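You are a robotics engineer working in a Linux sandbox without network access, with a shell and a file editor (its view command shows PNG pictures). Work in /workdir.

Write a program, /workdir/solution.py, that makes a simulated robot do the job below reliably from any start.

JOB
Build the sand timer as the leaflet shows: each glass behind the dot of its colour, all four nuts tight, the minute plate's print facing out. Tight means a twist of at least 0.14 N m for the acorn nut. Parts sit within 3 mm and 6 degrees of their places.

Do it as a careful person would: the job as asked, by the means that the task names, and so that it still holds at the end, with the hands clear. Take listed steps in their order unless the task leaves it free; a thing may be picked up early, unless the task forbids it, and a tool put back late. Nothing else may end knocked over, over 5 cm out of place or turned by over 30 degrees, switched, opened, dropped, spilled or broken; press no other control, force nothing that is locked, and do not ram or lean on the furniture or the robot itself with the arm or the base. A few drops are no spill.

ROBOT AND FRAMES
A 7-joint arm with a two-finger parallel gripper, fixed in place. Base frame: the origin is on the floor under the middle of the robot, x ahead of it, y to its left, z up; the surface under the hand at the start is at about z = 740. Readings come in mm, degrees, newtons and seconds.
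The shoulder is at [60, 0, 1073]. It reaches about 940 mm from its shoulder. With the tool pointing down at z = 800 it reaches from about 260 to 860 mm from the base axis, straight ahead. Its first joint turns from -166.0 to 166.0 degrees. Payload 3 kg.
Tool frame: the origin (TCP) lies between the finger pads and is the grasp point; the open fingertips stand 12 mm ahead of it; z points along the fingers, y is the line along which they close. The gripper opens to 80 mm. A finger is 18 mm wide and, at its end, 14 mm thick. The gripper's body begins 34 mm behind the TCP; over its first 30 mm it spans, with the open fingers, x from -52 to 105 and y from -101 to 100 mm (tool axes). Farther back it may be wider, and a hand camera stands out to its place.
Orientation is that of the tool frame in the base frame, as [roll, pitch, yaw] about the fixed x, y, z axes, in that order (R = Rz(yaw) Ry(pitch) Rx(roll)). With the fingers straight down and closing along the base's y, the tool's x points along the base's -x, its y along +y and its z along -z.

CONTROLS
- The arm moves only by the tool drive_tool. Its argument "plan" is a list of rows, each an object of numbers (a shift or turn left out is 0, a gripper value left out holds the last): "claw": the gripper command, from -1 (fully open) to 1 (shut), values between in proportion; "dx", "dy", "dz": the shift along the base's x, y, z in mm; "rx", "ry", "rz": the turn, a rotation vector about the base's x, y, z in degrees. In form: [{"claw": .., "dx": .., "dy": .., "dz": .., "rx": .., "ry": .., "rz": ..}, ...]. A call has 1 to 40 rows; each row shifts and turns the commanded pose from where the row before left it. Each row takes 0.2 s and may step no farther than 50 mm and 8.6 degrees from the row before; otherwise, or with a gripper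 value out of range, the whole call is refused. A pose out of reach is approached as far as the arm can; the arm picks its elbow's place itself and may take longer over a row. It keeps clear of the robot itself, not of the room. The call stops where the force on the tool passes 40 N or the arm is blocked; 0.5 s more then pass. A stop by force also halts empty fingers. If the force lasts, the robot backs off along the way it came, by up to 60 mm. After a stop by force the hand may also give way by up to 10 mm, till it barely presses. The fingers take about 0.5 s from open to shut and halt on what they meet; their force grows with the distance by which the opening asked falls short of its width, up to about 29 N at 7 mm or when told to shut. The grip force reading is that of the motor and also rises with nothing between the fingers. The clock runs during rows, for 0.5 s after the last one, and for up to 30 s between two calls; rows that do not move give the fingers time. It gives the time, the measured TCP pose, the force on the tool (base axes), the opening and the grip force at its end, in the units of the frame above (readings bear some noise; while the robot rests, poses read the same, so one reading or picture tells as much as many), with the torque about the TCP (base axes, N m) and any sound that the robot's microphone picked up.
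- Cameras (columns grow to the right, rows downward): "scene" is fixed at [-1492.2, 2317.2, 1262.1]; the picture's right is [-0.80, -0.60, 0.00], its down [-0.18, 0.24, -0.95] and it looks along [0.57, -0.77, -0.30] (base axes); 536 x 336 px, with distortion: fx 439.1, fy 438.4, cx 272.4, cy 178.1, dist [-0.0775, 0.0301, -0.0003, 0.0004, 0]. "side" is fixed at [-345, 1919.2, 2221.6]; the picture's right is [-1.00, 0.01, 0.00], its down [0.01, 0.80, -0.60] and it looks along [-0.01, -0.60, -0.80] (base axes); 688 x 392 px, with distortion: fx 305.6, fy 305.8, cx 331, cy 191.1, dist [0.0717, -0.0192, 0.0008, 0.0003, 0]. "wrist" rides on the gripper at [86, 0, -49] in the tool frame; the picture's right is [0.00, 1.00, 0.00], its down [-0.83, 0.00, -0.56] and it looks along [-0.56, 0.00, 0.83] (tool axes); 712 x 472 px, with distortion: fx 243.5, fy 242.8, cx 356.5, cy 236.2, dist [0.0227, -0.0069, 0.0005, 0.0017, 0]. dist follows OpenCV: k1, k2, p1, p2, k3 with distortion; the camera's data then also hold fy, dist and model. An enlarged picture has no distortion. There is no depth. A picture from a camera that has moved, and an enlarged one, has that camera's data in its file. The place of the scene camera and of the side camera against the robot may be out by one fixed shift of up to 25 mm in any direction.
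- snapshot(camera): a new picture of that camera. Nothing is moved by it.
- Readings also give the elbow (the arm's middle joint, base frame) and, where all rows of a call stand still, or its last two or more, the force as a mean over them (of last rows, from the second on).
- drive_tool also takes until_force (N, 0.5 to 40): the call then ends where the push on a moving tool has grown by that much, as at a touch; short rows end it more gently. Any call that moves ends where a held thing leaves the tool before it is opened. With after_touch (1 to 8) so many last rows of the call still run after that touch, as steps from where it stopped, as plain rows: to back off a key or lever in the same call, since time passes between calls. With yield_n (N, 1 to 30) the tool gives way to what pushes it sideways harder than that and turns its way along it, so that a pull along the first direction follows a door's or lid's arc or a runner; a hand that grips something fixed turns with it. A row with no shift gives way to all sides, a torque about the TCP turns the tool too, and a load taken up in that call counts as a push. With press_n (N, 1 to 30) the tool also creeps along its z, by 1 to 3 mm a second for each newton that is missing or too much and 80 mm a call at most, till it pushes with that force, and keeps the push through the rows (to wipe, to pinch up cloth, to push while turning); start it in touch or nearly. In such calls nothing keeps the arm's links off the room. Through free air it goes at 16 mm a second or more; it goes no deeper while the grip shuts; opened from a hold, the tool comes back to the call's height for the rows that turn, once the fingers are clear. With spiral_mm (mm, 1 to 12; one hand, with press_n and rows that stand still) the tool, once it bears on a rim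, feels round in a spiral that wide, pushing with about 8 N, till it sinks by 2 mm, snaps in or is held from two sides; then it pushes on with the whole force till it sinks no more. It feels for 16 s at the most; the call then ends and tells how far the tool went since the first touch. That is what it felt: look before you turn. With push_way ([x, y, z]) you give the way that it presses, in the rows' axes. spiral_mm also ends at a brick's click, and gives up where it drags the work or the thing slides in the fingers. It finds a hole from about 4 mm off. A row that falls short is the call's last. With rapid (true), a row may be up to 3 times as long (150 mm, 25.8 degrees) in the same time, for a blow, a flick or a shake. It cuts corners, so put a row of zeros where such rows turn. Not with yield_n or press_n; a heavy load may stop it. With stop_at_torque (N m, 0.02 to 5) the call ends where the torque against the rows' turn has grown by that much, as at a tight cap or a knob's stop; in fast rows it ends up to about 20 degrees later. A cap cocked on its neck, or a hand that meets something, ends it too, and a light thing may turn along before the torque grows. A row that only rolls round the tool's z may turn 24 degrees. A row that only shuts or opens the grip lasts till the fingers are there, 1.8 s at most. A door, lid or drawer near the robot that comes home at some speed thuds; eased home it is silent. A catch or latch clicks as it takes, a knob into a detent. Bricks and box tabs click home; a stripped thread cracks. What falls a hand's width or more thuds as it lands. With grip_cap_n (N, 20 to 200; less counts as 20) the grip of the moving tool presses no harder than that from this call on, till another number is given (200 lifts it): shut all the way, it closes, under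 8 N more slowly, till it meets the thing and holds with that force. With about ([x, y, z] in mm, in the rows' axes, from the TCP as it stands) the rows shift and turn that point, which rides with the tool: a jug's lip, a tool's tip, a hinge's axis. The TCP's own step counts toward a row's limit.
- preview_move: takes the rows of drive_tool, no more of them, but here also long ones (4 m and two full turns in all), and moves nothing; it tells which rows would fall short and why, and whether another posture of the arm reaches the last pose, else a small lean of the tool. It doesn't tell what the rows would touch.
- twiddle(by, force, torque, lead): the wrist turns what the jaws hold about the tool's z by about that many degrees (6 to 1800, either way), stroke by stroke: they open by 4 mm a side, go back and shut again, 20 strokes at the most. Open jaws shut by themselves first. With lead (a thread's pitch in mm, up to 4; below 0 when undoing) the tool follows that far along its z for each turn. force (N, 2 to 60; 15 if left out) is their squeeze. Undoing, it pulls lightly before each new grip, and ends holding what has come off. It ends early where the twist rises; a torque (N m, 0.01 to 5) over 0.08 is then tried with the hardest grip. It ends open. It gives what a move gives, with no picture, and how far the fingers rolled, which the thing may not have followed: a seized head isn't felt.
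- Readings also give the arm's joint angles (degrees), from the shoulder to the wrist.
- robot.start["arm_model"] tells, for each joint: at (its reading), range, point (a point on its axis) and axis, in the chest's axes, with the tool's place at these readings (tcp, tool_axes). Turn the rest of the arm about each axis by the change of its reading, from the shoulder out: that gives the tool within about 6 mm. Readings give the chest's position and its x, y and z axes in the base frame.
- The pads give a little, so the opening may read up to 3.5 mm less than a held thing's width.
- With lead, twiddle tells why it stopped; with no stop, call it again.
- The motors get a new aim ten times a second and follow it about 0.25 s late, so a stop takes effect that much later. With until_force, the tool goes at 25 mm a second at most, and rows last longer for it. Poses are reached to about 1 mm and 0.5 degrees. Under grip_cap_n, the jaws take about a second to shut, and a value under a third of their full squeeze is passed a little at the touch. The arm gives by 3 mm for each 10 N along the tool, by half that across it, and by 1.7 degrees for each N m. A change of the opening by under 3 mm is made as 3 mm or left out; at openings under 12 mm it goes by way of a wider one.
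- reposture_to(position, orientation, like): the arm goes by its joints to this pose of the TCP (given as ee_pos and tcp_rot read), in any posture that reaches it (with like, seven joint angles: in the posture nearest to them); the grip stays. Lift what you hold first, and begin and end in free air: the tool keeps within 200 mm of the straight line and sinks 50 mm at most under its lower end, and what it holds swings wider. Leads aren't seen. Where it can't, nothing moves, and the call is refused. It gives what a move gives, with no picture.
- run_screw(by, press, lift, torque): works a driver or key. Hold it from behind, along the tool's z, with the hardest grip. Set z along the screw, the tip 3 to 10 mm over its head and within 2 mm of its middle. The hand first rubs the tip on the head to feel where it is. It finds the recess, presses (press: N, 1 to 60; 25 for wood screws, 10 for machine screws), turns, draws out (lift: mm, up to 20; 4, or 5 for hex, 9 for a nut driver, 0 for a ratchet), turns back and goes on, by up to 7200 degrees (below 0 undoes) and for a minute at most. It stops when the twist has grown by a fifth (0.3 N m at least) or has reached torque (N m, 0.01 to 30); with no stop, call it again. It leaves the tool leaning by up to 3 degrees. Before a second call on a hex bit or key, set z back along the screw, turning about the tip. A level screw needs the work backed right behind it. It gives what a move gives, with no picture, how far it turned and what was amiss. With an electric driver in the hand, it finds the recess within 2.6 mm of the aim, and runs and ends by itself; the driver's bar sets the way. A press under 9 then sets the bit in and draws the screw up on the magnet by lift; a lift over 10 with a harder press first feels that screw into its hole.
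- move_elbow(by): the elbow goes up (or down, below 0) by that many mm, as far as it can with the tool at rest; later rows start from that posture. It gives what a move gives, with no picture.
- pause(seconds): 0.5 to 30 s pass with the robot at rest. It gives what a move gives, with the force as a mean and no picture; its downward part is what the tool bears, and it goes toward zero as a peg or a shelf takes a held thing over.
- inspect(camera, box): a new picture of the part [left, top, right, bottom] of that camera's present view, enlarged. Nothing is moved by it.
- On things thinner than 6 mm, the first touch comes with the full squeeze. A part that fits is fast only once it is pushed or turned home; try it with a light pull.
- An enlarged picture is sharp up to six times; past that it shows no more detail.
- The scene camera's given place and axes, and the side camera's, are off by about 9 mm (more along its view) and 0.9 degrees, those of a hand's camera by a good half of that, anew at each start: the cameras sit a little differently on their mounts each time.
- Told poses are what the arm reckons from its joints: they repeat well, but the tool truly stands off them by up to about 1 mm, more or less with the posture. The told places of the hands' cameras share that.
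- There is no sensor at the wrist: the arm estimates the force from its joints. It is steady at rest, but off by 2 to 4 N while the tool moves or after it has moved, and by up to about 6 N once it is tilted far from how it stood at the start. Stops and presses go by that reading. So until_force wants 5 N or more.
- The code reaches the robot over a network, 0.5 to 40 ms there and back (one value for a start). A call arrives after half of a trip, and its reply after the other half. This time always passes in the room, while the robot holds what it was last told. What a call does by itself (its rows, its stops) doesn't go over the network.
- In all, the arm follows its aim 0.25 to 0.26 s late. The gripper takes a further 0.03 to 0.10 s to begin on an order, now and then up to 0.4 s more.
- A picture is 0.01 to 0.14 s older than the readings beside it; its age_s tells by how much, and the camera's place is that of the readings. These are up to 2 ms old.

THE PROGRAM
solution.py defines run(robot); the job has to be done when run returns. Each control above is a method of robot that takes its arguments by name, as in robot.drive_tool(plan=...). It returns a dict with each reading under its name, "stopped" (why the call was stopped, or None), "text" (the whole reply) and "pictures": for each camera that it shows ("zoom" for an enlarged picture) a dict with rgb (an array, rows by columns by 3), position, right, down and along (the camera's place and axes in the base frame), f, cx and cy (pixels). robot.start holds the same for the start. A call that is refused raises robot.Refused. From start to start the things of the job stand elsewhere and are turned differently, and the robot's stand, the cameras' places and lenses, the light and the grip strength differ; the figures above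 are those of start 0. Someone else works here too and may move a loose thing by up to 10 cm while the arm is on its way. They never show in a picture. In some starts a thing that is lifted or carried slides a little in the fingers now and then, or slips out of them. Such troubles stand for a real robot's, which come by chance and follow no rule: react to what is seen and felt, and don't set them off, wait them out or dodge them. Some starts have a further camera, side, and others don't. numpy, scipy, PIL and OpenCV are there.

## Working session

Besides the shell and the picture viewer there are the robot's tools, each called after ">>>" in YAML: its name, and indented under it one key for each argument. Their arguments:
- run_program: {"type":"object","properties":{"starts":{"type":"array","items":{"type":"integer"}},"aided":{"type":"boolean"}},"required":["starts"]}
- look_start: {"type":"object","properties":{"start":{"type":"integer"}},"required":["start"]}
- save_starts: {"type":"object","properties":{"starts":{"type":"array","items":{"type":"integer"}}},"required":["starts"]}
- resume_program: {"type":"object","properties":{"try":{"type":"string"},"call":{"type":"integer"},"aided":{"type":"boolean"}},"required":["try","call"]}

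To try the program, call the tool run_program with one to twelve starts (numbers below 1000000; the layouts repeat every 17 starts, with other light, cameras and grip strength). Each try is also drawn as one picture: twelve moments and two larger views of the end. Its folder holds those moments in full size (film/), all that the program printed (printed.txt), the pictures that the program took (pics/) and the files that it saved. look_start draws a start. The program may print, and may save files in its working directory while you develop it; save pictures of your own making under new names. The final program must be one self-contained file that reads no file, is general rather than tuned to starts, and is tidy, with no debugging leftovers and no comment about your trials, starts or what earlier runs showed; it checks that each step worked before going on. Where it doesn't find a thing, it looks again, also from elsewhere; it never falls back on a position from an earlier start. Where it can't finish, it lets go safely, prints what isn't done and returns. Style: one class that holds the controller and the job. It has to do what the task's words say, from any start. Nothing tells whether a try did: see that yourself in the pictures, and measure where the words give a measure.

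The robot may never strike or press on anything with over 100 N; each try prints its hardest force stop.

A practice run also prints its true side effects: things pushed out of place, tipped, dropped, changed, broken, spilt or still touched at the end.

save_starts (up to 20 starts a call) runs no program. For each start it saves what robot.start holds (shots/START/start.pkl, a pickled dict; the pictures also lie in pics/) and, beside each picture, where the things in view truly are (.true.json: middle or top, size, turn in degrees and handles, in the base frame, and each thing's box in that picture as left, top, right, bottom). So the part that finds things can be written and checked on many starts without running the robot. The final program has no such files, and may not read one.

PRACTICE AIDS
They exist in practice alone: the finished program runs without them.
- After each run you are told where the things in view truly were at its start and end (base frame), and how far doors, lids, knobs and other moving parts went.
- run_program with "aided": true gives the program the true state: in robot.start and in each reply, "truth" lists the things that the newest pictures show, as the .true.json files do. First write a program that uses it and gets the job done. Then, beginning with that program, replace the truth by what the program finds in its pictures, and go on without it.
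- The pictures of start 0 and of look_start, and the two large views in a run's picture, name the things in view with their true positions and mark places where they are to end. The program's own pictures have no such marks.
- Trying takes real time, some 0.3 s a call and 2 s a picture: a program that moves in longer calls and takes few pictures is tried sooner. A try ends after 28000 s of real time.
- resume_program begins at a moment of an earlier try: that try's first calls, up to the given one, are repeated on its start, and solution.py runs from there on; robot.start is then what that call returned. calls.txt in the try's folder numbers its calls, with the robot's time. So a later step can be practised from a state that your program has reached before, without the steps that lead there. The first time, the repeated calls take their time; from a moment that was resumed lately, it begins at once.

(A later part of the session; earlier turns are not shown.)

```bash
cd /workdir; cat src/d_vision* src/e_hand* src/g_arm*
```

```text
# ---------------------------------------------------------------- pictures

LEVEL = np.eye(6)[[0, 1, 5]]


def stitch(pictures):
    """Joins enlarged pictures from one camera pose into one, of even exposure: its pixels, focal length and centre."""
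    focal = max(picture["f"] for picture in pictures)
    spans = [(np.array([(0, 0), p["rgb"].shape[1::-1]]) - [p["cx"], p["cy"]]) * focal / p["f"] for p in pictures]
    low, high = np.min(spans, axis=(0, 1)), np.max(spans, axis=(0, 1))
    size = tuple(np.round(high - low).astype(int))
    whole = np.full(size[::-1] + (3,), np.nan, np.float32)
    for picture, span in zip(pictures, spans):
        warp = np.c_[np.eye(2) * focal / picture["f"], span[0] - low]
        piece = cv2.warpAffine(picture["rgb"].astype(np.float32), warp, size, borderValue=[np.nan] * 3)
        ratios = (whole / (piece + 0.01))[np.isfinite(whole + piece)]
        whole = np.where(np.isnan(whole), piece * (np.median(ratios) if len(ratios) else 1), whole)
    return whole * 255 / max(255, np.nanmax(whole)), focal, -low


def project(view, points):
    """Pixels and depths of points in a view."""
    local = (np.asarray(points, float) - view.pose[:3, 3]) @ view.pose[:3, :3]
    depth = local[..., 2]
    return local[..., :2] / np.maximum(depth, 1.0)[..., None] * view.focal + view.centre, depth


def cast(view, pixels, height):
    """Where the rays through pixels meet the level plane at a height."""
    flat = (np.asarray(pixels, float) - view.centre) / view.focal
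    rays = np.concatenate([flat, np.ones_like(flat[..., :1])], -1) @ view.pose[:3, :3].T
    return view.pose[:3, 3] + rays * ((height - view.pose[2, 3]) / np.minimum(rays[..., 2:], -1e-3))


def in_frame(view, pixels, border=3):
    rows, columns = view.rgb.shape[:2]
    return ((pixels > border) & (pixels < [columns - 1 - border, rows - 1 - border])).all(-1)


def crop(views, point, radius, most=3):
    """The parts of the views that show a place best, at most so many."""
    found = []
    for view in views:
        pixel, depth = project(view, point)
        if depth > 30 and in_frame(view, pixel) and not view.hidden[int(pixel[1]), int(pixel[0])]:
            box = project(view, point + corners(*[(-radius, radius)] * 3))[0]
            (left, top), (right, bottom) = np.maximum(box.min(0), 0).astype(int), box.max(0).astype(int)
            part = SimpleNamespace(rgb=view.rgb[top:bottom, left:right], hidden=view.hidden[top:bottom, left:right],
                                   centre=view.centre - [left, top], focal=view.focal, pose=view.pose, table=view.table)
            shown = (~part.hidden).sum() / np.prod(np.ptp(box, axis=0))
            found.append((shown * view.focal / np.linalg.norm(point - view.pose[:3, 3]), part))
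    return [part for _, part in sorted(found, key=lambda entry: -entry[0])[:most]]


def sample(image, pixels):
    pixels = pixels.astype(np.float32)
    return cv2.remap(image, pixels[..., 0], pixels[..., 1], cv2.INTER_LINEAR, borderMode=cv2.BORDER_REPLICATE)


def find_edges(view):
    """Adds to a view its colour gradients and, for eight directions, the distance to the nearest edge."""
    if hasattr(view, "tensor"):
        return
    smooth = cv2.GaussianBlur(view.rgb.astype(np.float32), (0, 0), 1.1)
    gx, gy = (cv2.Sobel(smooth, cv2.CV_32F, *order, scale=1 / 8) for order in ((1, 0), (0, 1)))
    view.tensor = np.dstack([(gx * gx).sum(2), (gx * gy).sum(2), (gy * gy).sum(2)])
    xx, xy, yy = view.tensor.transpose(2, 0, 1)
    strength = np.sqrt((xx + yy + np.hypot(xx - yy, 2 * xy)) / 2)
    direction = np.arctan2(2 * xy, xx - yy) / 2
    view.floor = max(1.6, 2.8 * float(np.percentile(strength, 35)))
    dx, dy = ((strength * 50 * f(direction)).astype(np.int16) for f in (np.cos, np.sin))
    edges = cv2.Canny(dx, dy, 50 * view.floor, 90 * view.floor, L2gradient=True) > 0
    view.distance = []
    for index in range(8):
        along = np.abs((direction - index * np.pi / 8 + np.pi / 2) % np.pi - np.pi / 2) < 0.36
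        view.distance.append(cv2.distanceTransform((~(edges & along)).astype(np.uint8), cv2.DIST_L2, 3))
    view.distance = np.minimum(view.distance, 255).astype(np.uint8)


def outline(view, edges, pose):
    """A model's edge points that a view can show: their places, pixels and normals in the picture."""
    rows = edges(apply(inverse(pose), view.pose[:3, 3]))
    points = apply(pose, rows[:, :3])
    pixels, depth = project(view, points)
    along = unit(project(view, points + 0.1 * rows[:, 3:] @ pose[:3, :3].T)[0] - pixels)
    keep = (depth > 20) & in_frame(view, pixels)
    keep[keep] = ~view.hidden[tuple(pixels[keep].astype(int).T[::-1])]
    return points[keep], pixels[keep], along[keep, ::-1] * [1, -1]


def edge_distance(view, pixels, normals):
    find_edges(view)
    index = np.round(np.arctan2(normals[..., 1], normals[..., 0]) / (np.pi / 8)).astype(int) % 8
    column = np.clip(np.round(pixels[..., 0]).astype(int), 0, view.rgb.shape[1] - 1)
    row = np.clip(np.round(pixels[..., 1]).astype(int), 0, view.rgb.shape[0] - 1)
    return view.distance[index, row, column].astype(np.float32)


def match_shifts(views, edges, pose, shifts, slack):
    """For each shift of a pose, the share of the model's edges within slack mm of an edge in the pictures."""
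    total, count = np.zeros(len(shifts)), 0
    for view in views:
        points, _, normals = outline(view, edges, pose)
        if len(points):
            every = 1 + len(points) // 250
            pixels, depth = project(view, points[::every] + shifts[:, None])
            allowed = np.maximum(1.5, slack * view.focal / np.median(depth))
            total += np.exp(-(edge_distance(view, pixels, normals[::every]) / allowed) ** 2).sum(1) * every
            count += pixels.shape[1] * every
    return total / max(count, 30)


def match(views, edges, pose, slack=0.35):
    return match_shifts(views, edges, pose, np.zeros((1, 3)), slack)[0]


def grid_shifts(reach, step, axes=np.eye(3)[:2]):
    ticks = np.arange(-round(reach / step), round(reach / step) + 1) * step
    return np.array(list(product(ticks, repeat=len(axes)))) @ axes


def snap(view, edges, pose, reach):
    """Pairs model edge points with the picture's edges up to reach mm away: points, pixels, normals."""
    find_edges(view)
    points, pixels, normals = outline(view, edges, pose)
    if len(points) < 3:
        return points[:0], pixels[:0], normals[:0]
    span = max(2.0, reach * view.focal / np.median(project(view, points)[1]))
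    offsets = np.arange(-np.ceil(span) - 1, np.ceil(span) + 1.5, 0.5)
    probes = pixels[:, None] + offsets[:, None] * normals[:, None]
    xx, xy, yy = sample(view.tensor, probes).transpose(2, 0, 1)
    nx, ny = normals[:, :1], normals[:, 1:]
    across = np.sqrt(np.maximum(nx * nx * xx + 2 * nx * ny * xy + ny * ny * yy, 0))
    before, here, after = across[:, :-4], across[:, 2:-2], across[:, 4:]
    peak = (here >= before) & (here > after) & (here > view.floor) & (here ** 2 > 0.75 * (xx + yy)[:, 2:-2])
    merit = peak * np.sqrt(here) * np.exp(-(offsets[2:-2] / span) ** 2)
    at = np.arange(len(points)), merit.argmax(1)
    bend = np.minimum(before[at] - 2 * here[at] + after[at], -1e-6)
    offset = offsets[2:-2][at[1]] + np.clip((before[at] - after[at]) / (2 * bend), -0.6, 0.6)
    found = merit[at] > 0
    return points[found], (pixels + offset[:, None] * normals)[found], normals[found]


def refine(views, edges, pose, freedom, reaches=(1.5, 1.0, 0.6, 0.4, 0.4)):
    """Fits a pose to the pictures' edges.

    The rows of freedom are the steps (as for nudge) that the pose may take, each as long as it is likely.
    """
    freedom = np.asarray(freedom, float)
    total = np.zeros(len(freedom))
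    for reach in reaches:
        slopes, errors = [np.zeros((0, len(freedom)))], [np.zeros(0)]
        for view in views:
            points, targets, normals = snap(view, edges, pose, reach)
            pixels, depth = project(view, points)
            moves = freedom[:, None, :3] + np.cross(np.radians(freedom[:, None, 3:]), points - pose[:3, 3])
            scale = depth / view.focal
            slopes.append((((project(view, points + 1e-3 * moves)[0] - pixels) * 1e3 * normals).sum(-1) * scale).T)
            errors.append(((targets - pixels) * normals).sum(-1) * scale)
        slopes, errors = np.concatenate(slopes), np.concatenate(errors)
        step = np.zeros(len(freedom))
        for width in (reach, reach / 2, reach / 3):
            weights = 4 / (1 + ((errors - slopes @ step) / width) ** 2) ** 2
            step = np.linalg.solve(slopes.T * weights @ slopes + np.eye(len(freedom)), slopes.T * weights @ errors - total)
        total += step
        pose = nudge(pose, step @ freedom)
    return pose



# ---------------------------------------------------------------- the hand

BODY = [corners((-20, 20), (-103, 103), (-35, -85)),
        corners((-32, 32), (-103, 103), (-83, -115)),
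        corners((-52, 0), (-18.5, 18.5), (-45, -115)),
        np.array([(x, y, z) for x, z in ((30, -86), (96, -46), (113, -68), (113, -115), (30, -115)) for y in (-13, 13)]),
        corners((-70, 110), (-45, 45), (-112, -215))]
FINGER = [corners((-9.2, 9.2), (0, 14.2), (12.2, -5.5)),
          np.r_[corners((-10, 10), (6, 16), (-5,)), corners((-11, 11), (6, 27), (-28, -40))],
          corners((-11, 11), (0, 27), (-28, -40))]


def fingers(gap):
    return [(solid + [0, gap / 2, 0]) * [1, side, 1] for solid in FINGER for side in (-1, 1)]


def hide(view, solids):
    """Marks as hidden what lies behind some convex solids."""
    mask = view.hidden.astype(np.uint8)
    for solid in solids:
        pixels = np.clip(project(view, solid)[0], -9000, 9000)
        cv2.fillConvexPoly(mask, cv2.convexHull(pixels.astype(np.int32)), 1)
    view.hidden = mask > 0


def hide_hand(view, tool, gap, margin):
    solids = fingers(gap) + [corners((-21, 21), (-103, 103), (-36, -42))]
    hide(view, [apply(tool, solid + margin * np.sign(solid - solid.mean(0))) for solid in solids])

# ---------------------------------------------------------------- the arm

DOWN = np.diag([-1.0, 1.0, -1.0, 1.0])


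def read_arm(start):
    """The arm's kinematic model, moved into the base frame."""
    model = start["arm_model"]
    chest = shift(*start["chest position"])
    chest[:3, :3] = np.transpose(start["chest axes"])
    axes = unit(np.array(model["axis"]) @ chest[:3, :3].T)
    tool = shift(*model["tcp"])
    tool[:3, :3] = Rotation.from_matrix(np.transpose(model["tool_axes"])).as_matrix()
    return SimpleNamespace(at=np.array(model["at"]), limits=np.array(model["range"]).T, axes=axes,
                           crosses=np.array([np.cross(np.eye(3), axis) for axis in axes]),
                           points=apply(chest, model["point"]), tool=chest @ tool)


def forward(arm, joints):
    """For rows of joint angles: the tool's poses, and each joint's axis and a point on it."""
    angles = np.radians(joints - arm.at)[..., None, None]
    turns = np.eye(3) + np.sin(angles) * arm.crosses + (1 - np.cos(angles)) * (arm.crosses @ arm.crosses)
    links = np.tile(np.eye(4), joints.shape + (1, 1))
    links[..., :3, :3] = turns
    links[..., :3, 3] = arm.points - (turns @ arm.points[..., None])[..., 0]
    for i in range(1, 7):
        links[:, i] = links[:, i - 1] @ links[:, i]
    axes = (links[..., :3, :3] @ arm.axes[..., None])[..., 0]
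    points = (links[..., :3, :3] @ arm.points[..., None])[..., 0] + links[..., :3, 3]
    return links[:, 6] @ arm.tool, axes, points


def solve_arm(arm, poses, joints, rounds, upright=0.0):
    """Joint angles that reach the poses, found from a guess, and whether each does so within the joints' ranges.

    With upright above zero the elbow is drawn to stand over the line from the shoulder to the wrist.
    """
    joints = np.array(joints, float)
    for _ in range(rounds):
        tool, axes, points = forward(arm, joints)
        rotation = Rotation.from_matrix(poses[:, :3, :3] @ tool[:, :3, :3].transpose(0, 2, 1)).as_rotvec()
        error = np.c_[(poses[:, :3, 3] - tool[:, :3, 3]) / 400, rotation]
        slopes = np.concatenate([np.cross(axes, tool[:, None, :3, 3] - points) / 400, axes], 2)
        damping = (1e-4 + 0.05 * (error ** 2).sum(1))[:, None, None] * np.eye(6)
        solver = slopes @ np.linalg.inv(slopes.transpose(0, 2, 1) @ slopes + damping)
        pull = -upright * np.radians(joints) * [0, 0, 1, 0, 0.1, 0, 0]
        error -= (pull[:, None] @ slopes)[:, 0]
        joints += np.clip(np.degrees(pull + (solver @ error[..., None])[..., 0]), -25, 25)
        joints[:, 3] = np.maximum(joints[:, 3], 31)
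    tool = forward(arm, joints)[0]
    reached = (np.abs(tool - poses)[:, :3].reshape(-1, 12) < np.tile([0.01, 0.01, 0.01, 1.0], 3)).all(1)
    return joints, reached & ((joints > arm.limits[0] + 2) & (joints < arm.limits[1] - 2)).all(1)


def postures(arm, poses):
    """The usual posture, elbow up, for each of some tool poses, and whether it is in reach."""
    poses = np.asarray(poses)
    joints = np.tile([0.0, 25, 0, 105, 0, 50, 0], (len(poses), 1))
    joints[:, 0] = heading((poses[:, :3, 3] - 200 * poses[:, :3, 2] - arm.points[0]).T)
    tool = forward(arm, joints)[0]
    relative = tool[:, :3, :3].transpose(0, 2, 1) @ poses[:, :3, :3]
    joints[:, 6] = np.degrees(np.arctan2(relative[:, 1, 0] - relative[:, 0, 1], relative[:, 0, 0] + relative[:, 1, 1]))
    joints = solve_arm(arm, poses, joints, 16, upright=0.5)[0]
    middle = arm.limits[:, 6].mean()
    joints[:, 6] = (joints[:, 6] - middle + 180) % 360 - 180 + middle
    return solve_arm(arm, poses, joints, 6)
```

```bash
cd /workdir; sed -n 1,300p src/f_scene.py
```

```text
# ---------------------------------------------------------------- finding things

# The kit's colours as polygons over log(red / green) and log(blue / green), each less that of the table.
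TINTS = {
    "table": [(-0.15, -0.15), (0.06, -0.15), (0.06, 0.09), (-0.15, 0.09)],
    "steel": [(0.08, 0.03), (0.28, 0.03), (0.26, 0.3), (0, 0.3), (0, 0.12), (0.08, 0.1)],
    "ivory": [(0.1, -0.2), (0.29, -0.26), (0.29, 0.02), (0.1, 0.02)],
    "wood": [(0.3, -0.06), (0.4, -0.05), (0.56, -0.35), (0.62, -0.55), (0.47, -0.55), (0.3, -0.35)],
    "walnut": [(0.29, 0.2), (0.3, 0.05), (0.41, -0.05), (0.57, -0.35), (0.72, -0.4), (0.68, -0.1), (0.42, 0.2)],
    "yellow": [(0, -2), (0.8, -2), (0.62, -0.6), (0.46, -0.55), (0.29, -0.35), (0.15, -0.25), (0, -0.3)],
    "red": [(0.72, -0.2), (2, -0.2), (2, 0.5), (0.55, 0.5), (0.6, 0.1)],
    "blue": [(-0.5, 0.36), (0.35, 0.36), (0.35, 2), (-0.5, 2)],
}
PALETTE = np.zeros((256, 256), np.uint8)
for number, polygon in enumerate(TINTS.values(), 1):
    cv2.fillPoly(PALETTE, [np.round(np.array(polygon) * 64 + 128).astype(np.int32)], number)
COLOURS = {"seat": ("wood",), "cap": ("steel",), "nut": ("yellow",), "spindle": ("wood",), "glass": ("blue", "yellow", "red")}
FLOORS = {"glass": (0, 6), "spindle": (0, 8)}
# The leans in which a part that is not upright may come to rest.
LEANS = {"seat": (90, 180), "glass": (90,), "cap": (90, 118, 180), "spindle": (90,), "nut": (90, 117)}
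LEAST_SCORE = {"seat": 0.74, "glass": 0.55, "cap": 0.6, "spindle": 0.55, "top": 0.5, "nut": 0.65, "plate": 0.65}
SURE_SCORE = {"seat": 0.82, "glass": 0.55, "cap": 0.66, "spindle": 0.55, "nut": 0.88, "plate": 0.78}
STRAY_SCORE = 0.6
SANDS, PALE = ("blue", "yellow", "red"), ("ivory", "steel")
PLATE_FACE = corners(range(-60, 61, 6), (0,), (13, 26, 29))
CELL, CELLS = 3.0, (560, 760)
MAP = np.array([[CELL, 0, -500], [0, CELL, -1140], [0, 0, 1]])


def tint(rgb):
    level = np.log(cv2.GaussianBlur(rgb.astype(np.float32), (0, 0), 0.8) + 6)
    return level[..., ::2] - level[..., 1:2]


def table_tint(rgb):
    """The table's tint in a picture that shows mostly table."""
    tints = tint(rgb).reshape(-1, 2)[::7]
    middle = np.median(tints[tints[:, 0] <= np.percentile(tints[:, 0], 40)], axis=0)
    return np.median(tints[(np.abs(tints - middle) < 0.08).all(1)], axis=0)


def coloured(view, *colours):
    """The mask of a view's pixels that have one of some colours."""
    if not hasattr(view, "colours"):
        index = np.clip((tint(view.rgb) - view.table) * 64 + 128.5, 0, 255).astype(np.uint8)
        view.colours = PALETTE[index[..., 1], index[..., 0]] * ~view.hidden
    return np.isin(np.arange(256), [1 + list(TINTS).index(colour) for colour in colours])[view.colours]


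def flatten(view, mask, height):
    """A view's mask as it falls on the map of a level plane, from 0 to 1."""
    plane = (inverse(view.pose) @ shift(z=height))[:3, [0, 1, 3]] @ MAP
    lens = np.array([[view.focal, 0, view.centre[0]], [0, view.focal, view.centre[1]], [0, 0, 1]])
    return cv2.warpPerspective(mask.astype(np.float32), lens @ plane, CELLS, flags=cv2.INTER_LINEAR | cv2.WARP_INVERSE_MAP)


def votes(views, height, *colours):
    """For each cell of the map at a height, the share of the views of it that show one of some colours."""
    seen = sum(flatten(view, ~view.hidden, height) for view in views)
    return sum(flatten(view, coloured(view, *colours), height) for view in views) / np.maximum(seen, 1.5)


def seen_through(views, height):
    """The cells of the map at a height through which some view shows the bare table."""
    masks = (morph(coloured(view, "table"), cv2.MORPH_ERODE, 3) for view in views)
    return sum(flatten(view, mask, height) for view, mask in zip(views, masks)) > 0.8


def cell_points(cells):
    return cells * CELL + MAP[:2, 2]


def cells_within(points):
    """The cells of the map inside the convex hull of some points."""
    hull = cv2.convexHull(np.round((points[:, :2] - MAP[:2, 2]) / CELL).astype(np.int32))
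    return cv2.fillConvexPoly(np.zeros(CELLS[::-1], np.uint8), hull, 1) > 0


def morph(mask, operation, size):
    disc = np.hypot(*np.indices((size, size)) - size // 2) < size / 2
    return cv2.morphologyEx(mask.astype(np.uint8), operation, disc.astype(np.uint8)) > 0


def oblong(points):
    """The smallest oblong round some points: its pose, with x along it, its length and its width."""
    middle, (length, width), angle = cv2.minAreaRect(points[:, :2].astype(np.float32))
    return shift(*middle) @ turn(z=angle + 90 * (width > length)), max(length, width) + CELL, min(length, width) + CELL


def patches(mask):
    """For each patch of a mask: its pixels, as rows of column and row."""
    count, labels, boxes, _ = cv2.connectedComponentsWithStats(mask.astype(np.uint8))
    return [np.argwhere(labels[y:y + h, x:x + w] == label)[:, ::-1] + [x, y]
            for label, (x, y, w, h, area) in enumerate(boxes) if label and area > 3]


def find_base(views, table):
    """The base's pose, found by its row of three dots, and the dots' colours from -x to +x."""
    best = 0.3, None, None
    for view in views:
        dots = []
        for colour in SANDS:
            for patch in patches(coloured(view, colour)):
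                points = cast(view, patch, table + DECK)
                if all(5 < side < 22 for side in cv2.minAreaRect(points[:, :2].astype(np.float32))[1]):
                    dots.append((colour, points.mean(0)))
        for row in permutations(dots, 3):
            colours, (first, middle, last) = zip(*row)
            if len(set(colours)) == 3 and abs(np.linalg.norm(last - first) - 92) < 7 \
                    and np.linalg.norm(first + last - 2 * middle) < 6:
                pose = shift(*middle) @ turn(z=heading(last - first)) @ shift(0, -DOT_Y, -DECK)
                near = crop([view], pose[:3, 3], 130)
                pose = refine(near, base_edges, pose, 2 * np.eye(6), (4, 2, 1))
                score = match(near, base_edges, pose, 1.0) - match(near, base_edges, pose @ shift(0, 2 * DOT_Y) @ turn(z=180), 1.0) / 2
                if score > best[0]:
                    best = score, shift(*apply(pose, [0, 0, DECK])[:2], table) @ turn(z=heading(pose[:3, 0])), colours
    return best[1:]


def calibrate(views, base):
    """From views of the base: the correction to the camera's told pose, the base's pose and the misfit in mm."""
    pairs = []
    for view in views:
        guesses = search([view], bare_base_edges, base, grid_shifts(24, 2), 3)[0], find_base([view], base[2, 3])[0]
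        poses = [refine([view], bare_base_edges, guess, 3 * np.eye(6), (4, 3, 2, 1, 0.6, 0.4))
                 for guess in guesses if guess is not None]
        pose = max(poses, key=lambda pose: match([view], bare_base_edges, pose))
        points, pixels, normals = snap(view, bare_base_edges, pose, 0.5)
        if match([view], bare_base_edges, pose) > 0.8 and len(points) > 250:
            pairs.append((view, apply(inverse(pose), points), pixels, normals))

    def unpack(x):
        return shift(*x[:3]) @ turn(*x[3:6]), nudge(base, np.r_[x[6:9], 0, 0, x[9]])

    def errors(x):
        correction, pose = unpack(x)
        rows = [x[:10] / [20, 20, 20, 2, 2, 2, 50, 50, 0.25, 10], x[10:] / np.tile([0.2] * 3 + [0.04] * 3, len(pairs))]
        for (view, points, pixels, normals), play in zip(pairs, x[10:].reshape(-1, 6)):
            camera = SimpleNamespace(pose=nudge(view.pose @ correction, play), focal=view.focal, centre=view.centre)
            seen, depth = project(camera, apply(pose, points))
            rows.append(((seen - pixels) * normals).sum(1) * depth / view.focal * 3)
        return np.concatenate(rows)

    if len(pairs) < 3:
        return np.eye(4), base, np.inf
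    rough = least_squares(errors, np.zeros(10 + 6 * len(pairs)), max_nfev=8)
    fit = least_squares(errors, rough.x, loss="soft_l1", max_nfev=12)
    return *unpack(fit.x), np.abs(fit.x[10:].reshape(-1, 6)[:, :3]).max()


def find_table(bare):
    """The corners of the table's top, counter-clockwise, from the cells seen bare."""
    pose, length, width = oblong(cell_points(max(patches(morph(bare, cv2.MORPH_OPEN, 5)), key=len)))
    return apply(pose, np.array([(1, 1, 0), (-1, 1, 0), (-1, -1, 0), (1, -1, 0)]) * [length / 2, width / 2, 0])


def find_leaflet(views, table, covered):
    """The leaflet's pose, at the middle of its foot with y leading back, from the cells that it covers."""
    paper = covered & (votes(views, table, *PALE) > 0.5)
    sheets = patches(morph(paper, cv2.MORPH_OPEN, 5))
    if not sheets:
        return None
    hull = cv2.convexHull(cell_points(max(sheets, key=len)).astype(np.float32))
    hull = cv2.approxPolyDP(hull, 8, True)[:, 0]
    sides = [shift(*(a + b) / 2, table) @ turn(z=heading(b - a)) for a, b in zip(hull, np.roll(hull, -1, 0))]
    poses = []
    for side in sides:
        if side[:2, 1] @ unit(side[:2, 3]) > 0.7:
            near = crop(views, side[:3, 3] + [0, 0, 20], 260, 4)
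            shifts = grid_shifts(1, 1 / 20, side[:3, :2].T * [[100], [20]])
            pose = shift(*shifts[match_shifts(near, leaflet_edges, side, shifts, 5).argmax()]) @ side
            pose = refine(near, leaflet_edges, pose, LEVEL * 5, (10, 6, 3, 2))
            poses.append((match(near, leaflet_edges, pose, 3), pose))
    score, pose = max(poses, key=lambda entry: entry[0], default=(0, None))
    return pose if score > 0.5 else None


def foot_of(kind, pose):
    """The height of a part's lowest point."""
    return apply(pose, np.vstack(SOLIDS[kind]))[:, 2].min()


def resting(kind, spot, yaw, lean):
    """The pose of a part that leans by some angle and touches the level of a spot."""
    pose = turn(z=yaw) @ turn(y=lean) @ shift(z=-HEIGHTS[kind] / 2)
    return shift(*spot) @ shift(z=-foot_of(kind, pose)) @ pose


def middle_of(part):
    return apply(part.pose, [0, 0, HEIGHTS[part.kind] / 2])


def coincide(part, other):
    return np.linalg.norm(middle_of(part) - middle_of(other)) < 18


def is_upright(part):
    return part.pose[2, 2] > 0.9


def is_level(pose):
    """Whether a pose stands exactly upright, as that of the plate does only in its block."""
    return np.isclose(pose[2, 2], 1)


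def edges_of(kind, pose):
    return fallen_plate_edges if kind == "plate" and not is_level(pose) else EDGES[kind]


def search(views, edges, pose, shifts, slack):
    """The best of some shifts of a pose, and its match."""
    scores = match_shifts(views, edges, pose, shifts, slack)
    return shift(*shifts[scores.argmax()]) @ pose, scores.max()


def overlap(views, kind, pose):
    """How well a turned part's silhouette agrees with what is not bare table in the views, from 0 to 1."""
    both = either = 0
    for view in views:
        shape = SimpleNamespace(**{**vars(view), "hidden": np.zeros_like(view.hidden)})
        hide(shape, [apply(pose, solid) for solid in SOLIDS[kind]])
        scale = view.focal / project(view, pose[:3, 3])[1]
        around = cv2.distanceTransform((~shape.hidden).astype(np.uint8), cv2.DIST_L2, 3) < 7 * scale
        seen = np.where(shape.hidden, ~coloured(view, "table"), coloured(view, *COLOURS[kind])) & around & ~view.hidden
        both += (seen & shape.hidden).sum() / scale
        either += ((seen | shape.hidden) & ~view.hidden).sum() / scale
    return both / max(either, 1)


def settle(views, kind, pose, freedom):
    """A part fitted to the views from a close guess, with its score."""
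    edges = edges_of(kind, pose)
    pose = refine(views, edges, pose, freedom)
    score = match(views, edges, pose, 0.5)
    if kind in ("seat", "cap", "nut"):
        share = 0.25 if kind == "cap" else 0.5
        score += share * (overlap(views, kind, pose) - score)
    elif kind == "plate" and views:
        # The timer may hide the plate from all but a few of the views.
        score = np.mean(sorted(match([view], edges, pose, 0.5) * paleness(view, pose) for view in views)[-2:])
    return SimpleNamespace(kind=kind, pose=pose, score=score, colour=None)


def best_of(parts):
    return max(parts, key=lambda part: part.score)


def locate_standing(views, kind, place, reach, table):
    """A turned part that stands within reach of a place, on the table or in its holder."""
    near = crop(views, np.r_[place[:2], table + HEIGHTS[kind] / 2], HEIGHTS[kind] / 2 + reach + 8)
    guesses = [search(near, EDGES[kind], shift(*place[:2], table + floor), grid_shifts(reach, 1.5), 1.5)[0]
               for floor in FLOORS.get(kind, (0,))]
    return best_of(settle(near, kind, guess, LEVEL[:2]) for guess in guesses)


def locate_fallen(views, kind, place, reach, floor):
    """A turned part that lies or stands on its head within reach of a place; for a glass that is the sand's place."""
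    height = HEIGHTS[kind]
    near = crop(views, np.r_[place[:2], floor + RADII[kind]], height * (0.8 if kind == "glass" else 0.5) + reach + 8)
    yaws = {"glass": range(0, 360, 6), "spindle": range(0, 180, 6)}.get(kind, range(0, 360, 20))
    rests = [resting(kind, [*place[:2], floor], yaw, lean) @ shift(z=24 * (kind == "glass"))
             for lean in LEANS[kind] for yaw in (yaws if lean < 180 else [0])]
    rests = [search(near, EDGES[kind], pose, grid_shifts(reach, 1.5), 1.5) for pose in rests]
    rests.sort(key=lambda entry: -entry[1] - overlap(near, kind, entry[0]))
    return best_of(settle(near, kind, pose, LEVEL * [[1], [1], [5]]) for pose, _ in rests[:4])


def locate_top(views, guess):
    """The top, level or propped on something, from a guess at its outline on the table."""
    near = crop(views, guess[:3, 3], 125)
    shifts = np.vstack([grid_shifts(12, 3) + [0, 0, z] for z in (0, 6, 12, 18)])
    leans = (0, 0), (-8, 0), (8, 0), (0, -7), (0, 7)
    guesses = [search(near, top_edges, guess @ turn(z=a) @ turn(*lean), shifts, 3) for a in (-4, 0, 4) for lean in leans]
    guesses.sort(key=lambda entry: -entry[1])
    return best_of(settle(near, "top", refine(near, top_edges, pose, 3 * np.eye(6), (5, 3, 2)), np.eye(6))
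                   for pose, _ in guesses[:3])


def shown_at(view, points, *colours):
    """Which of some points a view shows in one of some colours."""
    pixels = project(view, points)[0]
    inside = in_frame(view, pixels)
    column, row = np.moveaxis((pixels * inside[..., None]).round().astype(int), -1, 0)
    return inside & coloured(view, *colours)[row, column]


def paleness(view, pose):
    """How well a view shows the plate's face as pale and, if it has fallen, as standing out all round; from 0 to 1."""
    sides = [corners(range(-60, 61, 6), (0,), (z,)) for z in (-7, 39) if not is_level(pose)]
    face, *around = (shown_at(view, apply(pose, points), *PALE).mean() for points in [PLATE_FACE] + sides)
    return np.clip(1.6 * (face - max(around, default=0)), 0, 1)


def dots_seen(views, pose):
    """How often the views show a dot of the plate's print where a pose has one, less how often they show a blank."""
    places = apply(pose, corners((-59, -13, 33), (-1.5,), (19.7,)) + np.array([[(0, 0, 0)], [(0, 0, 8)], [(12, 0, -5.5)]]))
    facing = [view for view in views if angle_between(view.pose[:3, 3] - pose[:3, 3], -pose[:3, 1]) < 72]
    return sum(np.where(dot, -1, 1)[above & beside].sum() for dot, above, beside in (shown_at(view, places, *PALE) for view in facing))
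```

```bash
cd /workdir; sed -n 300,573p src/f_scene.py
```

```text
    return sum(np.where(dot, -1, 1)[above & beside].sum() for dot, above, beside in (shown_at(view, places, *PALE) for view in facing))


def orient_plate(views, pose, last):
    """Of the four poses with the plate's outline, the one that suits its print, or else is most like its last pose."""
    poses = [pose @ shift(z=16) @ turn(*flip) @ shift(z=-16) for flip in np.r_[np.zeros((1, 3)), 180 * np.eye(3)]]
    return max(poses, key=lambda pose: dots_seen(views, pose) + 0.3 * (pose * last)[:3, :3].sum(0) @ [1, 0.2, 0.2])


def locate_standing_plate(views, guess):
    """The plate standing in its block, from a guess at the block's outline."""
    near = crop(views, guess[:3, 3], 90, 4)
    shifts = grid_shifts(1, 1 / 10, guess[:3, :2].T * [[14], [10]])
    pose = max((search(near, plate_edges, guess @ turn(z=a), shifts, 1.5) for a in range(-8, 9, 2)), key=lambda entry: entry[1])[0]
    return settle(near, "plate", pose, LEVEL)


def fallen_plate_guesses(view, table):
    """Flat poses of the plate, each at the height at which it would fill one of a view's pale patches."""
    eye, guesses = view.pose[:3, 3], []
    for patch in patches(morph(coloured(view, *PALE), cv2.MORPH_OPEN, 5)):
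        pose, length, width = oblong(cast(view, cv2.convexHull(patch)[:, 0], table))
        middle = eye + (shift(z=table) @ pose - shift(*eye))[:3, 3] * min(1, 130 / length)
        if length > 95 and 2.6 < length / width < 12 and middle[2] < table + 175:
            guesses.append(shift(*middle) @ turn(z=heading(pose[:3, 0])))
    return guesses


def locate_fallen_plate(views, guess):
    """The plate, rolled by any angle, from a guess at its middle and its length."""
    face = apply(guess, corners(range(-60, 61, 6), (-8, 0, 8), (0,)))
    near = sorted(crop(views, guess[:3, 3], 100, len(views)), key=lambda view: -shown_at(view, face, *PALE).sum())[:3]
    shifts = corners(*[range(-12, 13, 4)] * 3) @ guess[:3, :3].T
    guesses = [search(near, fallen_plate_edges, guess @ turn(x=roll) @ shift(z=-16), shifts, 3) for roll in range(0, 180, 15)]
    guesses.sort(key=lambda entry: -entry[1])
    rough = (refine(near, fallen_plate_edges, pose, 3 * np.eye(6), (5, 3, 2)) for pose, _ in guesses[:3])
    plate = best_of(settle(near, "plate", pose, np.eye(6)) for pose in rough)
    flat = shift(*middle_of(plate)) @ turn(z=heading(plate.pose[:3, 0])) @ turn(x=90) @ shift(z=-16)
    freedom = np.eye(6)[[0, 1, 2, 5]]
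    flat = settle(near, "plate", refine(near, fallen_plate_edges, flat, 3 * freedom, (5, 3, 2)), freedom)
    return flat if flat.score > plate.score - 0.08 else plate


def find_fallen_plate(views, table, area):
    """The fits of a fallen plate that lie within an area of the map and through which no view shows the table."""
    guesses = [guess for view in views for guess in fallen_plate_guesses(view, table)]
    guesses.sort(key=lambda guess: -sum(paleness(view, guess @ turn(x=90) @ shift(z=-16)) for view in views))
    plates = [locate_fallen_plate(views, guess) for guess in guesses[:6]]
    return [plate for plate in plates if (area & cells_within(middle_of(plate)[None])).any() and middle_of(plate)[2] > table - 3
            and all(shown_at(view, apply(plate.pose, PLATE_FACE), "table").mean() < 0.4 for view in views)]


def find_plate(views, table, area, last):
    """The plate, standing in its block or fallen, if it is found and its print's side is known from sight or its last pose."""
    outlines = oblongs(area & ~seen_through(views, table + 8), (70, 145), (28, 64))
    if last is not None:
        outlines.append(shift(*last[:2, 3]) @ turn(z=heading(last[:3, 0])))
    found = [locate_standing_plate(views, shift(z=table + 5) @ pose) for pose in outlines]
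    if all(plate.score < SURE_SCORE["plate"] for plate in found):
        found += find_fallen_plate(views, table, area)
    for plate in distinct(found)[:1]:
        plate.colour, plate.pose = "ivory", orient_plate(views, plate.pose, plate.pose if last is None else last)
        if last is not None or dots_seen(views, plate.pose) > 0 or dots_seen(views, plate.pose @ turn(z=180)) < 0:
            return plate
    return None


def peaks(scores, least, spacing, most):
    """The places of the highest cells of a map."""
    scores, found = scores.copy(), []
    while len(found) < most and scores.max() > least:
        cell = np.unravel_index(scores.argmax(), scores.shape)[::-1]
        found.append(cell_points(np.array(cell)))
        cv2.circle(scores, tuple(map(int, cell)), int(spacing / CELL), 0, -1)
    return found


def spots(scores, radius):
    """How much each cell of a map stands out as the middle of a round spot."""
    inner, outer = (int(2 * r / CELL) | 1 for r in (0.7 * radius, radius + 10))
    ring = cv2.circle(np.zeros((outer + 2, outer + 2), np.float32), (outer // 2 + 1,) * 2, outer // 2, 1)
    return cv2.blur(scores, (inner, inner)) - cv2.filter2D(scores, -1, ring / ring.sum())


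def oblongs(mask, lengths, widths):
    """The poses of the patches of a map that have a given size."""
    shapes = [oblong(cell_points(patch)) for size in (5, 11) for patch in patches(morph(mask, cv2.MORPH_OPEN, size))]
    return [pose for pose, length, width in shapes if lengths[0] < length < lengths[1] and widths[0] < width < widths[1]]


def distinct(parts):
    """The parts that pass for real, best first, and one for each place."""
    kept = []
    for part in sorted(parts, key=lambda part: -part.score):
        if part.score > LEAST_SCORE[part.kind] and not any(coincide(part, other) for other in kept):
            kept.append(part)
    return kept


def find_turned(views, table, area, kind, colour, count):
    """At most so many turned parts of one kind and colour within an area of the map."""
    height, radius = HEIGHTS[kind], RADII[kind]
    low = votes(views, table + 12, colour) * (area & ~seen_through(views, table + 12))
    if kind == "spindle":
        wood = np.minimum(votes(views, table + 60, colour), votes(views, table + 88, colour))
        seeds = peaks(cv2.blur(wood, (3, 3)) * (area & ~seen_through(views, table + 88)), 0.45, 20, 30)
    elif kind == "glass":
        seeds = peaks(spots(votes(views, table + 28, colour), 15) * (area & ~seen_through(views, table + 28)), 0.25, 20, 3)
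    else:
        seeds = peaks(spots(low, radius) * area, 0.25, 20, 14)
    found = [locate_standing(views, kind, seed, 15 if height > 50 else 8, table) for seed in seeds]
    sure = [part for part in distinct(found) if part.score > SURE_SCORE[kind]]
    if len(sure) < count:
        if height > 50:
            seeds = [cell_points(patch).mean(0) for patch in patches(low > 0.5) if 25 < len(patch) < 350]
        seeds = [seed for seed in seeds if all(np.linalg.norm(seed - part.pose[:2, 3]) > 25 for part in sure)]
        found += [locate_fallen(views, kind, seed, 24 if height > 50 else 8, table) for seed in seeds[:8]]
    return distinct(found)[:count]


def find_parts(views, table, area, wanted):
    """The loose parts other than the plate within an area of the map, given a list of the kinds and colours wanted."""
    parts = []
    for kind, colour in dict.fromkeys(wanted):
        if kind == "top":
            outlines = oblongs(area & morph(votes(views, table + 20, colour) > 0.5, cv2.MORPH_CLOSE, 7), (150, 230), (50, 125))
            found = distinct(locate_top(views, shift(z=table) @ pose) for pose in outlines)[:1]
        else:
            found = find_turned(views, table, area, kind, colour, wanted.count((kind, colour)))
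        for part in found:
            part.colour = colour
        parts += found
    return parts


def is_buried(part, faces):
    """Whether a fit puts a turned part under one of some raised faces, on which it must then truly lie."""
    return part.kind in PROFILES and any(foot_of(part.kind, part.pose) < face[:, 2].mean() - 4
                                         and (cells_within(face) & cells_within(middle_of(part)[None])).any() for face in faces)


def locate_strays(views, floor, area, kind, colour):
    """The sure fits of a turned part, level or propped, wherever an area of the map shows its colour just over a floor."""
    level, edges, found = floor + RADII[kind], EDGES[kind], []
    shown = votes(views, level, colour) * (area & ~seen_through(views, level))
    for seed in peaks(cv2.blur(shown, (5, 5)), 0.4, 30, 50):
        fits = [locate_fallen(views, kind, seed, 21, floor)]
        if HEIGHTS[kind] < 50:
            fits.append(locate_standing(views, kind, seed, 21, floor))
        for fit in fits:
            near = crop(views, middle_of(fit), HEIGHTS[kind] / 2 + 15)
            propped = refine(near, edges, fit.pose, 2 * np.eye(6), (3, 2, 1, 0.6, 0.4))
            scores = [match(near, edges, fit.pose, 0.5), match(near, edges, propped, 0.5) - 0.08]
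            fit.pose, fit.score, fit.colour = (fit.pose, propped)[np.argmax(scores)], max(scores), colour
        found += [fit for fit in fits if fit.score > STRAY_SCORE]
    return found


def pick_parts(parts, wanted):
    """Of some parts, the first that make up a list of kinds and colours, with none of them counted twice."""
    kept = []
    for part in parts:
        alike = [other for other in kept if (other.kind, other.colour) == (part.kind, part.colour)]
        if len(alike) < wanted.count((part.kind, part.colour)) and not any(coincide(part, other) for other in alike):
            kept.append(part)
    return kept


def relocate(view, part, reach, table):
    """A loose part as a view shows it, within reach of where it was."""
    if part.kind in PROFILES and not is_upright(part) and HEIGHTS[part.kind] < 50:
        return locate_fallen([view], part.kind, middle_of(part), reach, foot_of(part.kind, part.pose))
    if part.kind in PROFILES and is_upright(part) and part.pose[2, 3] < table + (10 if part.kind in FLOORS else 5):
        found = locate_standing([view], part.kind, part.pose[:3, 3], reach, table)
        found.pose[:3, :3] = part.pose[:3, :3]
        return found
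    edges, turns = edges_of(part.kind, part.pose), (-3, 0, 3) if part.kind in ("top", "plate") else (-8, -4, 0, 4, 8)
    guesses = [search([view], edges, nudge(part.pose, [0, 0, 0, 0, 0, a]), grid_shifts(reach, 1.5), 1.5) for a in turns]
    freedom = np.eye(6) if part.kind == "top" else LEVEL * [[1], [1], [3]]
    return settle([view], part.kind, max(guesses, key=lambda entry: entry[1])[0], freedom)


def by_edges(kind, hold):
    """Whether a held part is the plate, pinched across its width."""
    return kind == "plate" and abs(hold[1, 2]) > 0.7


def locate_held(view, kind, tool, hold):
    """The pose of a held part as a view shows it, also where it has slid or swung in the fingers."""
    edges, (across, closing, along) = EDGES[kind], tool[:3, :3].T
    freedom, rolls, trust = np.eye(6), (0, -5, 5), 0.05
    if by_edges(kind, hold):
        edges = fallen_plate_edges
    elif kind == "plate":
        freedom, rolls, trust = LEVEL * [[1], [1], [0.3]], (0,), 0.15
    swings = [tool @ shift(z=PAD) @ turn(roll, a) @ shift(z=-PAD) @ hold for roll in rolls for a in range(-24, 25, 4)]
    guesses = [search([view], edges, pose, grid_shifts(9, 1.5, np.array([across, along])), 1.5) for pose in swings]
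    guesses.sort(key=lambda entry: -entry[1])
    poses = [refine([view], edges, pose, freedom) for pose in [tool @ hold] + [pose for pose, _ in guesses[:4]]]
    scores = [match([view], edges, pose, 0.5) for pose in poses]
    scores[0] += trust
    pose = poses[np.argmax(scores)]
    if HEIGHTS[kind] > 50 and angle_between(pose[:3, 2], (tool @ hold)[:3, 2]) < 1.6:
        # The pads square a tall part more truly than a picture can show.
        pose = shift(*apply(pose, [0, 0, 60]) - apply(tool @ hold, [0, 0, 60])) @ tool @ hold
        pose = refine([view], edges, pose, np.eye(6)[:3], (0.6, 0.4, 0.4))
    return pose


def bright_strip(view, pose):
    """Where, along a pose's y, a view shows the middle of a bright strip, 3 mm wide, that runs along its x."""
    across = np.arange(-8, 8.1, 0.2)
    pixels = project(view, apply(pose, corners(np.arange(-10, 11), across, (0,))))[0].reshape(-1, len(across), 2)
    light = sample(view.rgb, pixels).min(2).mean(0)
    return across[np.convolve(light, np.ones(15), "same").argmax()]


def locate_fitted(view, kind, place, shifts):
    """How far a part sits from its place, searching over some shifts; None if the view doesn't show it there."""
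    pose = refine([view], EDGES[kind], search([view], EDGES[kind], place, shifts, 0.7)[0], np.eye(6)[:3])
    return pose[:3, 3] - place[:3, 3] if match([view], EDGES[kind], pose, 0.5) > (0.6 if kind == "nut" else 0.4) else None


def plate_in_slot(end, out):
    """The plate's pose on the base with one end so far out over the slot's rim and the other on the slot's floor."""
    pitch = np.degrees(np.arcsin(SLOT_DEPTH / (130 - out)))
    return shift(end * SLOT_END, SLOT_Y, DECK) @ turn(y=-end * pitch) @ shift(x=end * (out - 65))


def is_in_slot(pose):
    """Whether the plate, in a pose on the base, has its print facing out and has at least begun to sink into the slot."""
    x, y, z = apply(pose, [0, 0, HEIGHTS["plate"] / 2])
    return bool(pose.diagonal().min() > 0.95 and abs(x) < 60 and abs(y - SLOT_Y) < 6 and z < DECK + 18)


def locate_in_slot(view, base):
    """The plate in the base's slot: its score, the end that stands out (0 for neither), how far, and its top's sway in y."""
    floor = shift(0, SLOT_Y, DECK - SLOT_DEPTH)
    cases = [(0, 0, floor)] + [(end, out, plate_in_slot(end, out)) for end in (-1, 1) for out in range(0, 60, 3)]
    along, across = base[:3, :2].T
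    freedom = [[*along, 0, 0, 0], [*across / 3, 0, 0, 0], [0, 0, 0, *along], [0, 0, 0, 0, 0, 0.3]]
    fits = []
    for end, out, pose in cases:
        leaning = [base @ floor @ turn(x=lean) @ inverse(floor) @ pose for lean in range(-8, 9, 2)]
        pose = max(leaning, key=lambda pose: match([view], plate_edges, pose, 1.0))
        pose = refine([view], plate_edges, pose, freedom, (1.0, 0.6, 0.4))
        fits.append(SimpleNamespace(score=match([view], plate_edges, pose, 0.5), end=end, out=out,
                                    sway=apply(inverse(base) @ pose, [0, 0, HEIGHTS["plate"]])[1] - SLOT_Y))
    return best_of(fits)


def find_board(pegs, covered, table):
    """The peg board's pose, on its face midway along its row of pegs, or None if the pegs don't span that row."""
    pose, length, width = oblong(np.mean(pegs, axis=1))
    poses = [shift(z=table + FLOORS["spindle"][1]) @ pose @ turn(z=a) for a in (0, 180)]
    best = max(poses, key=lambda pose: (covered & cells_within(apply(pose, BOARD_CLOUD))).sum())
    return best if abs(length - 183) < 4 and width < 8 else None


def find_fixtures(covered, parts, board, table):
    """Points over the low things that are no loose parts: the peg board, the rack, the plate's block and whatever else."""
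    board = np.zeros((0, 3)) if board is None else apply(board, BOARD_CLOUD)
    known = [apply(part.pose, np.vstack(SOLIDS[part.kind])) for part in parts
             if part.pose[2, 3] < table + {"top": 17, "plate": 0}.get(part.kind, 3) or not is_upright(part)]
    for shape in filter(len, known + [board]):
        covered = covered & ~morph(cells_within(shape), cv2.MORPH_DILATE, 5)
    points = cell_points(2 * np.argwhere(morph(covered, cv2.MORPH_OPEN, 5)[::2, ::2])[:, ::-1])
    return np.vstack([np.c_[points, np.full(len(points), table + 16)], board])


def find_walls(outline):
    """The table's edges other than the one toward the robot, as inward normals and offsets: walls may stand there."""
    normals = unit(np.roll(outline, -1, 0) - outline)[:, 1::-1] * [-1, 1]
    return sorted(zip(normals, (normals * outline[:, :2]).sum(1)), key=lambda wall: wall[1])[:3]
```

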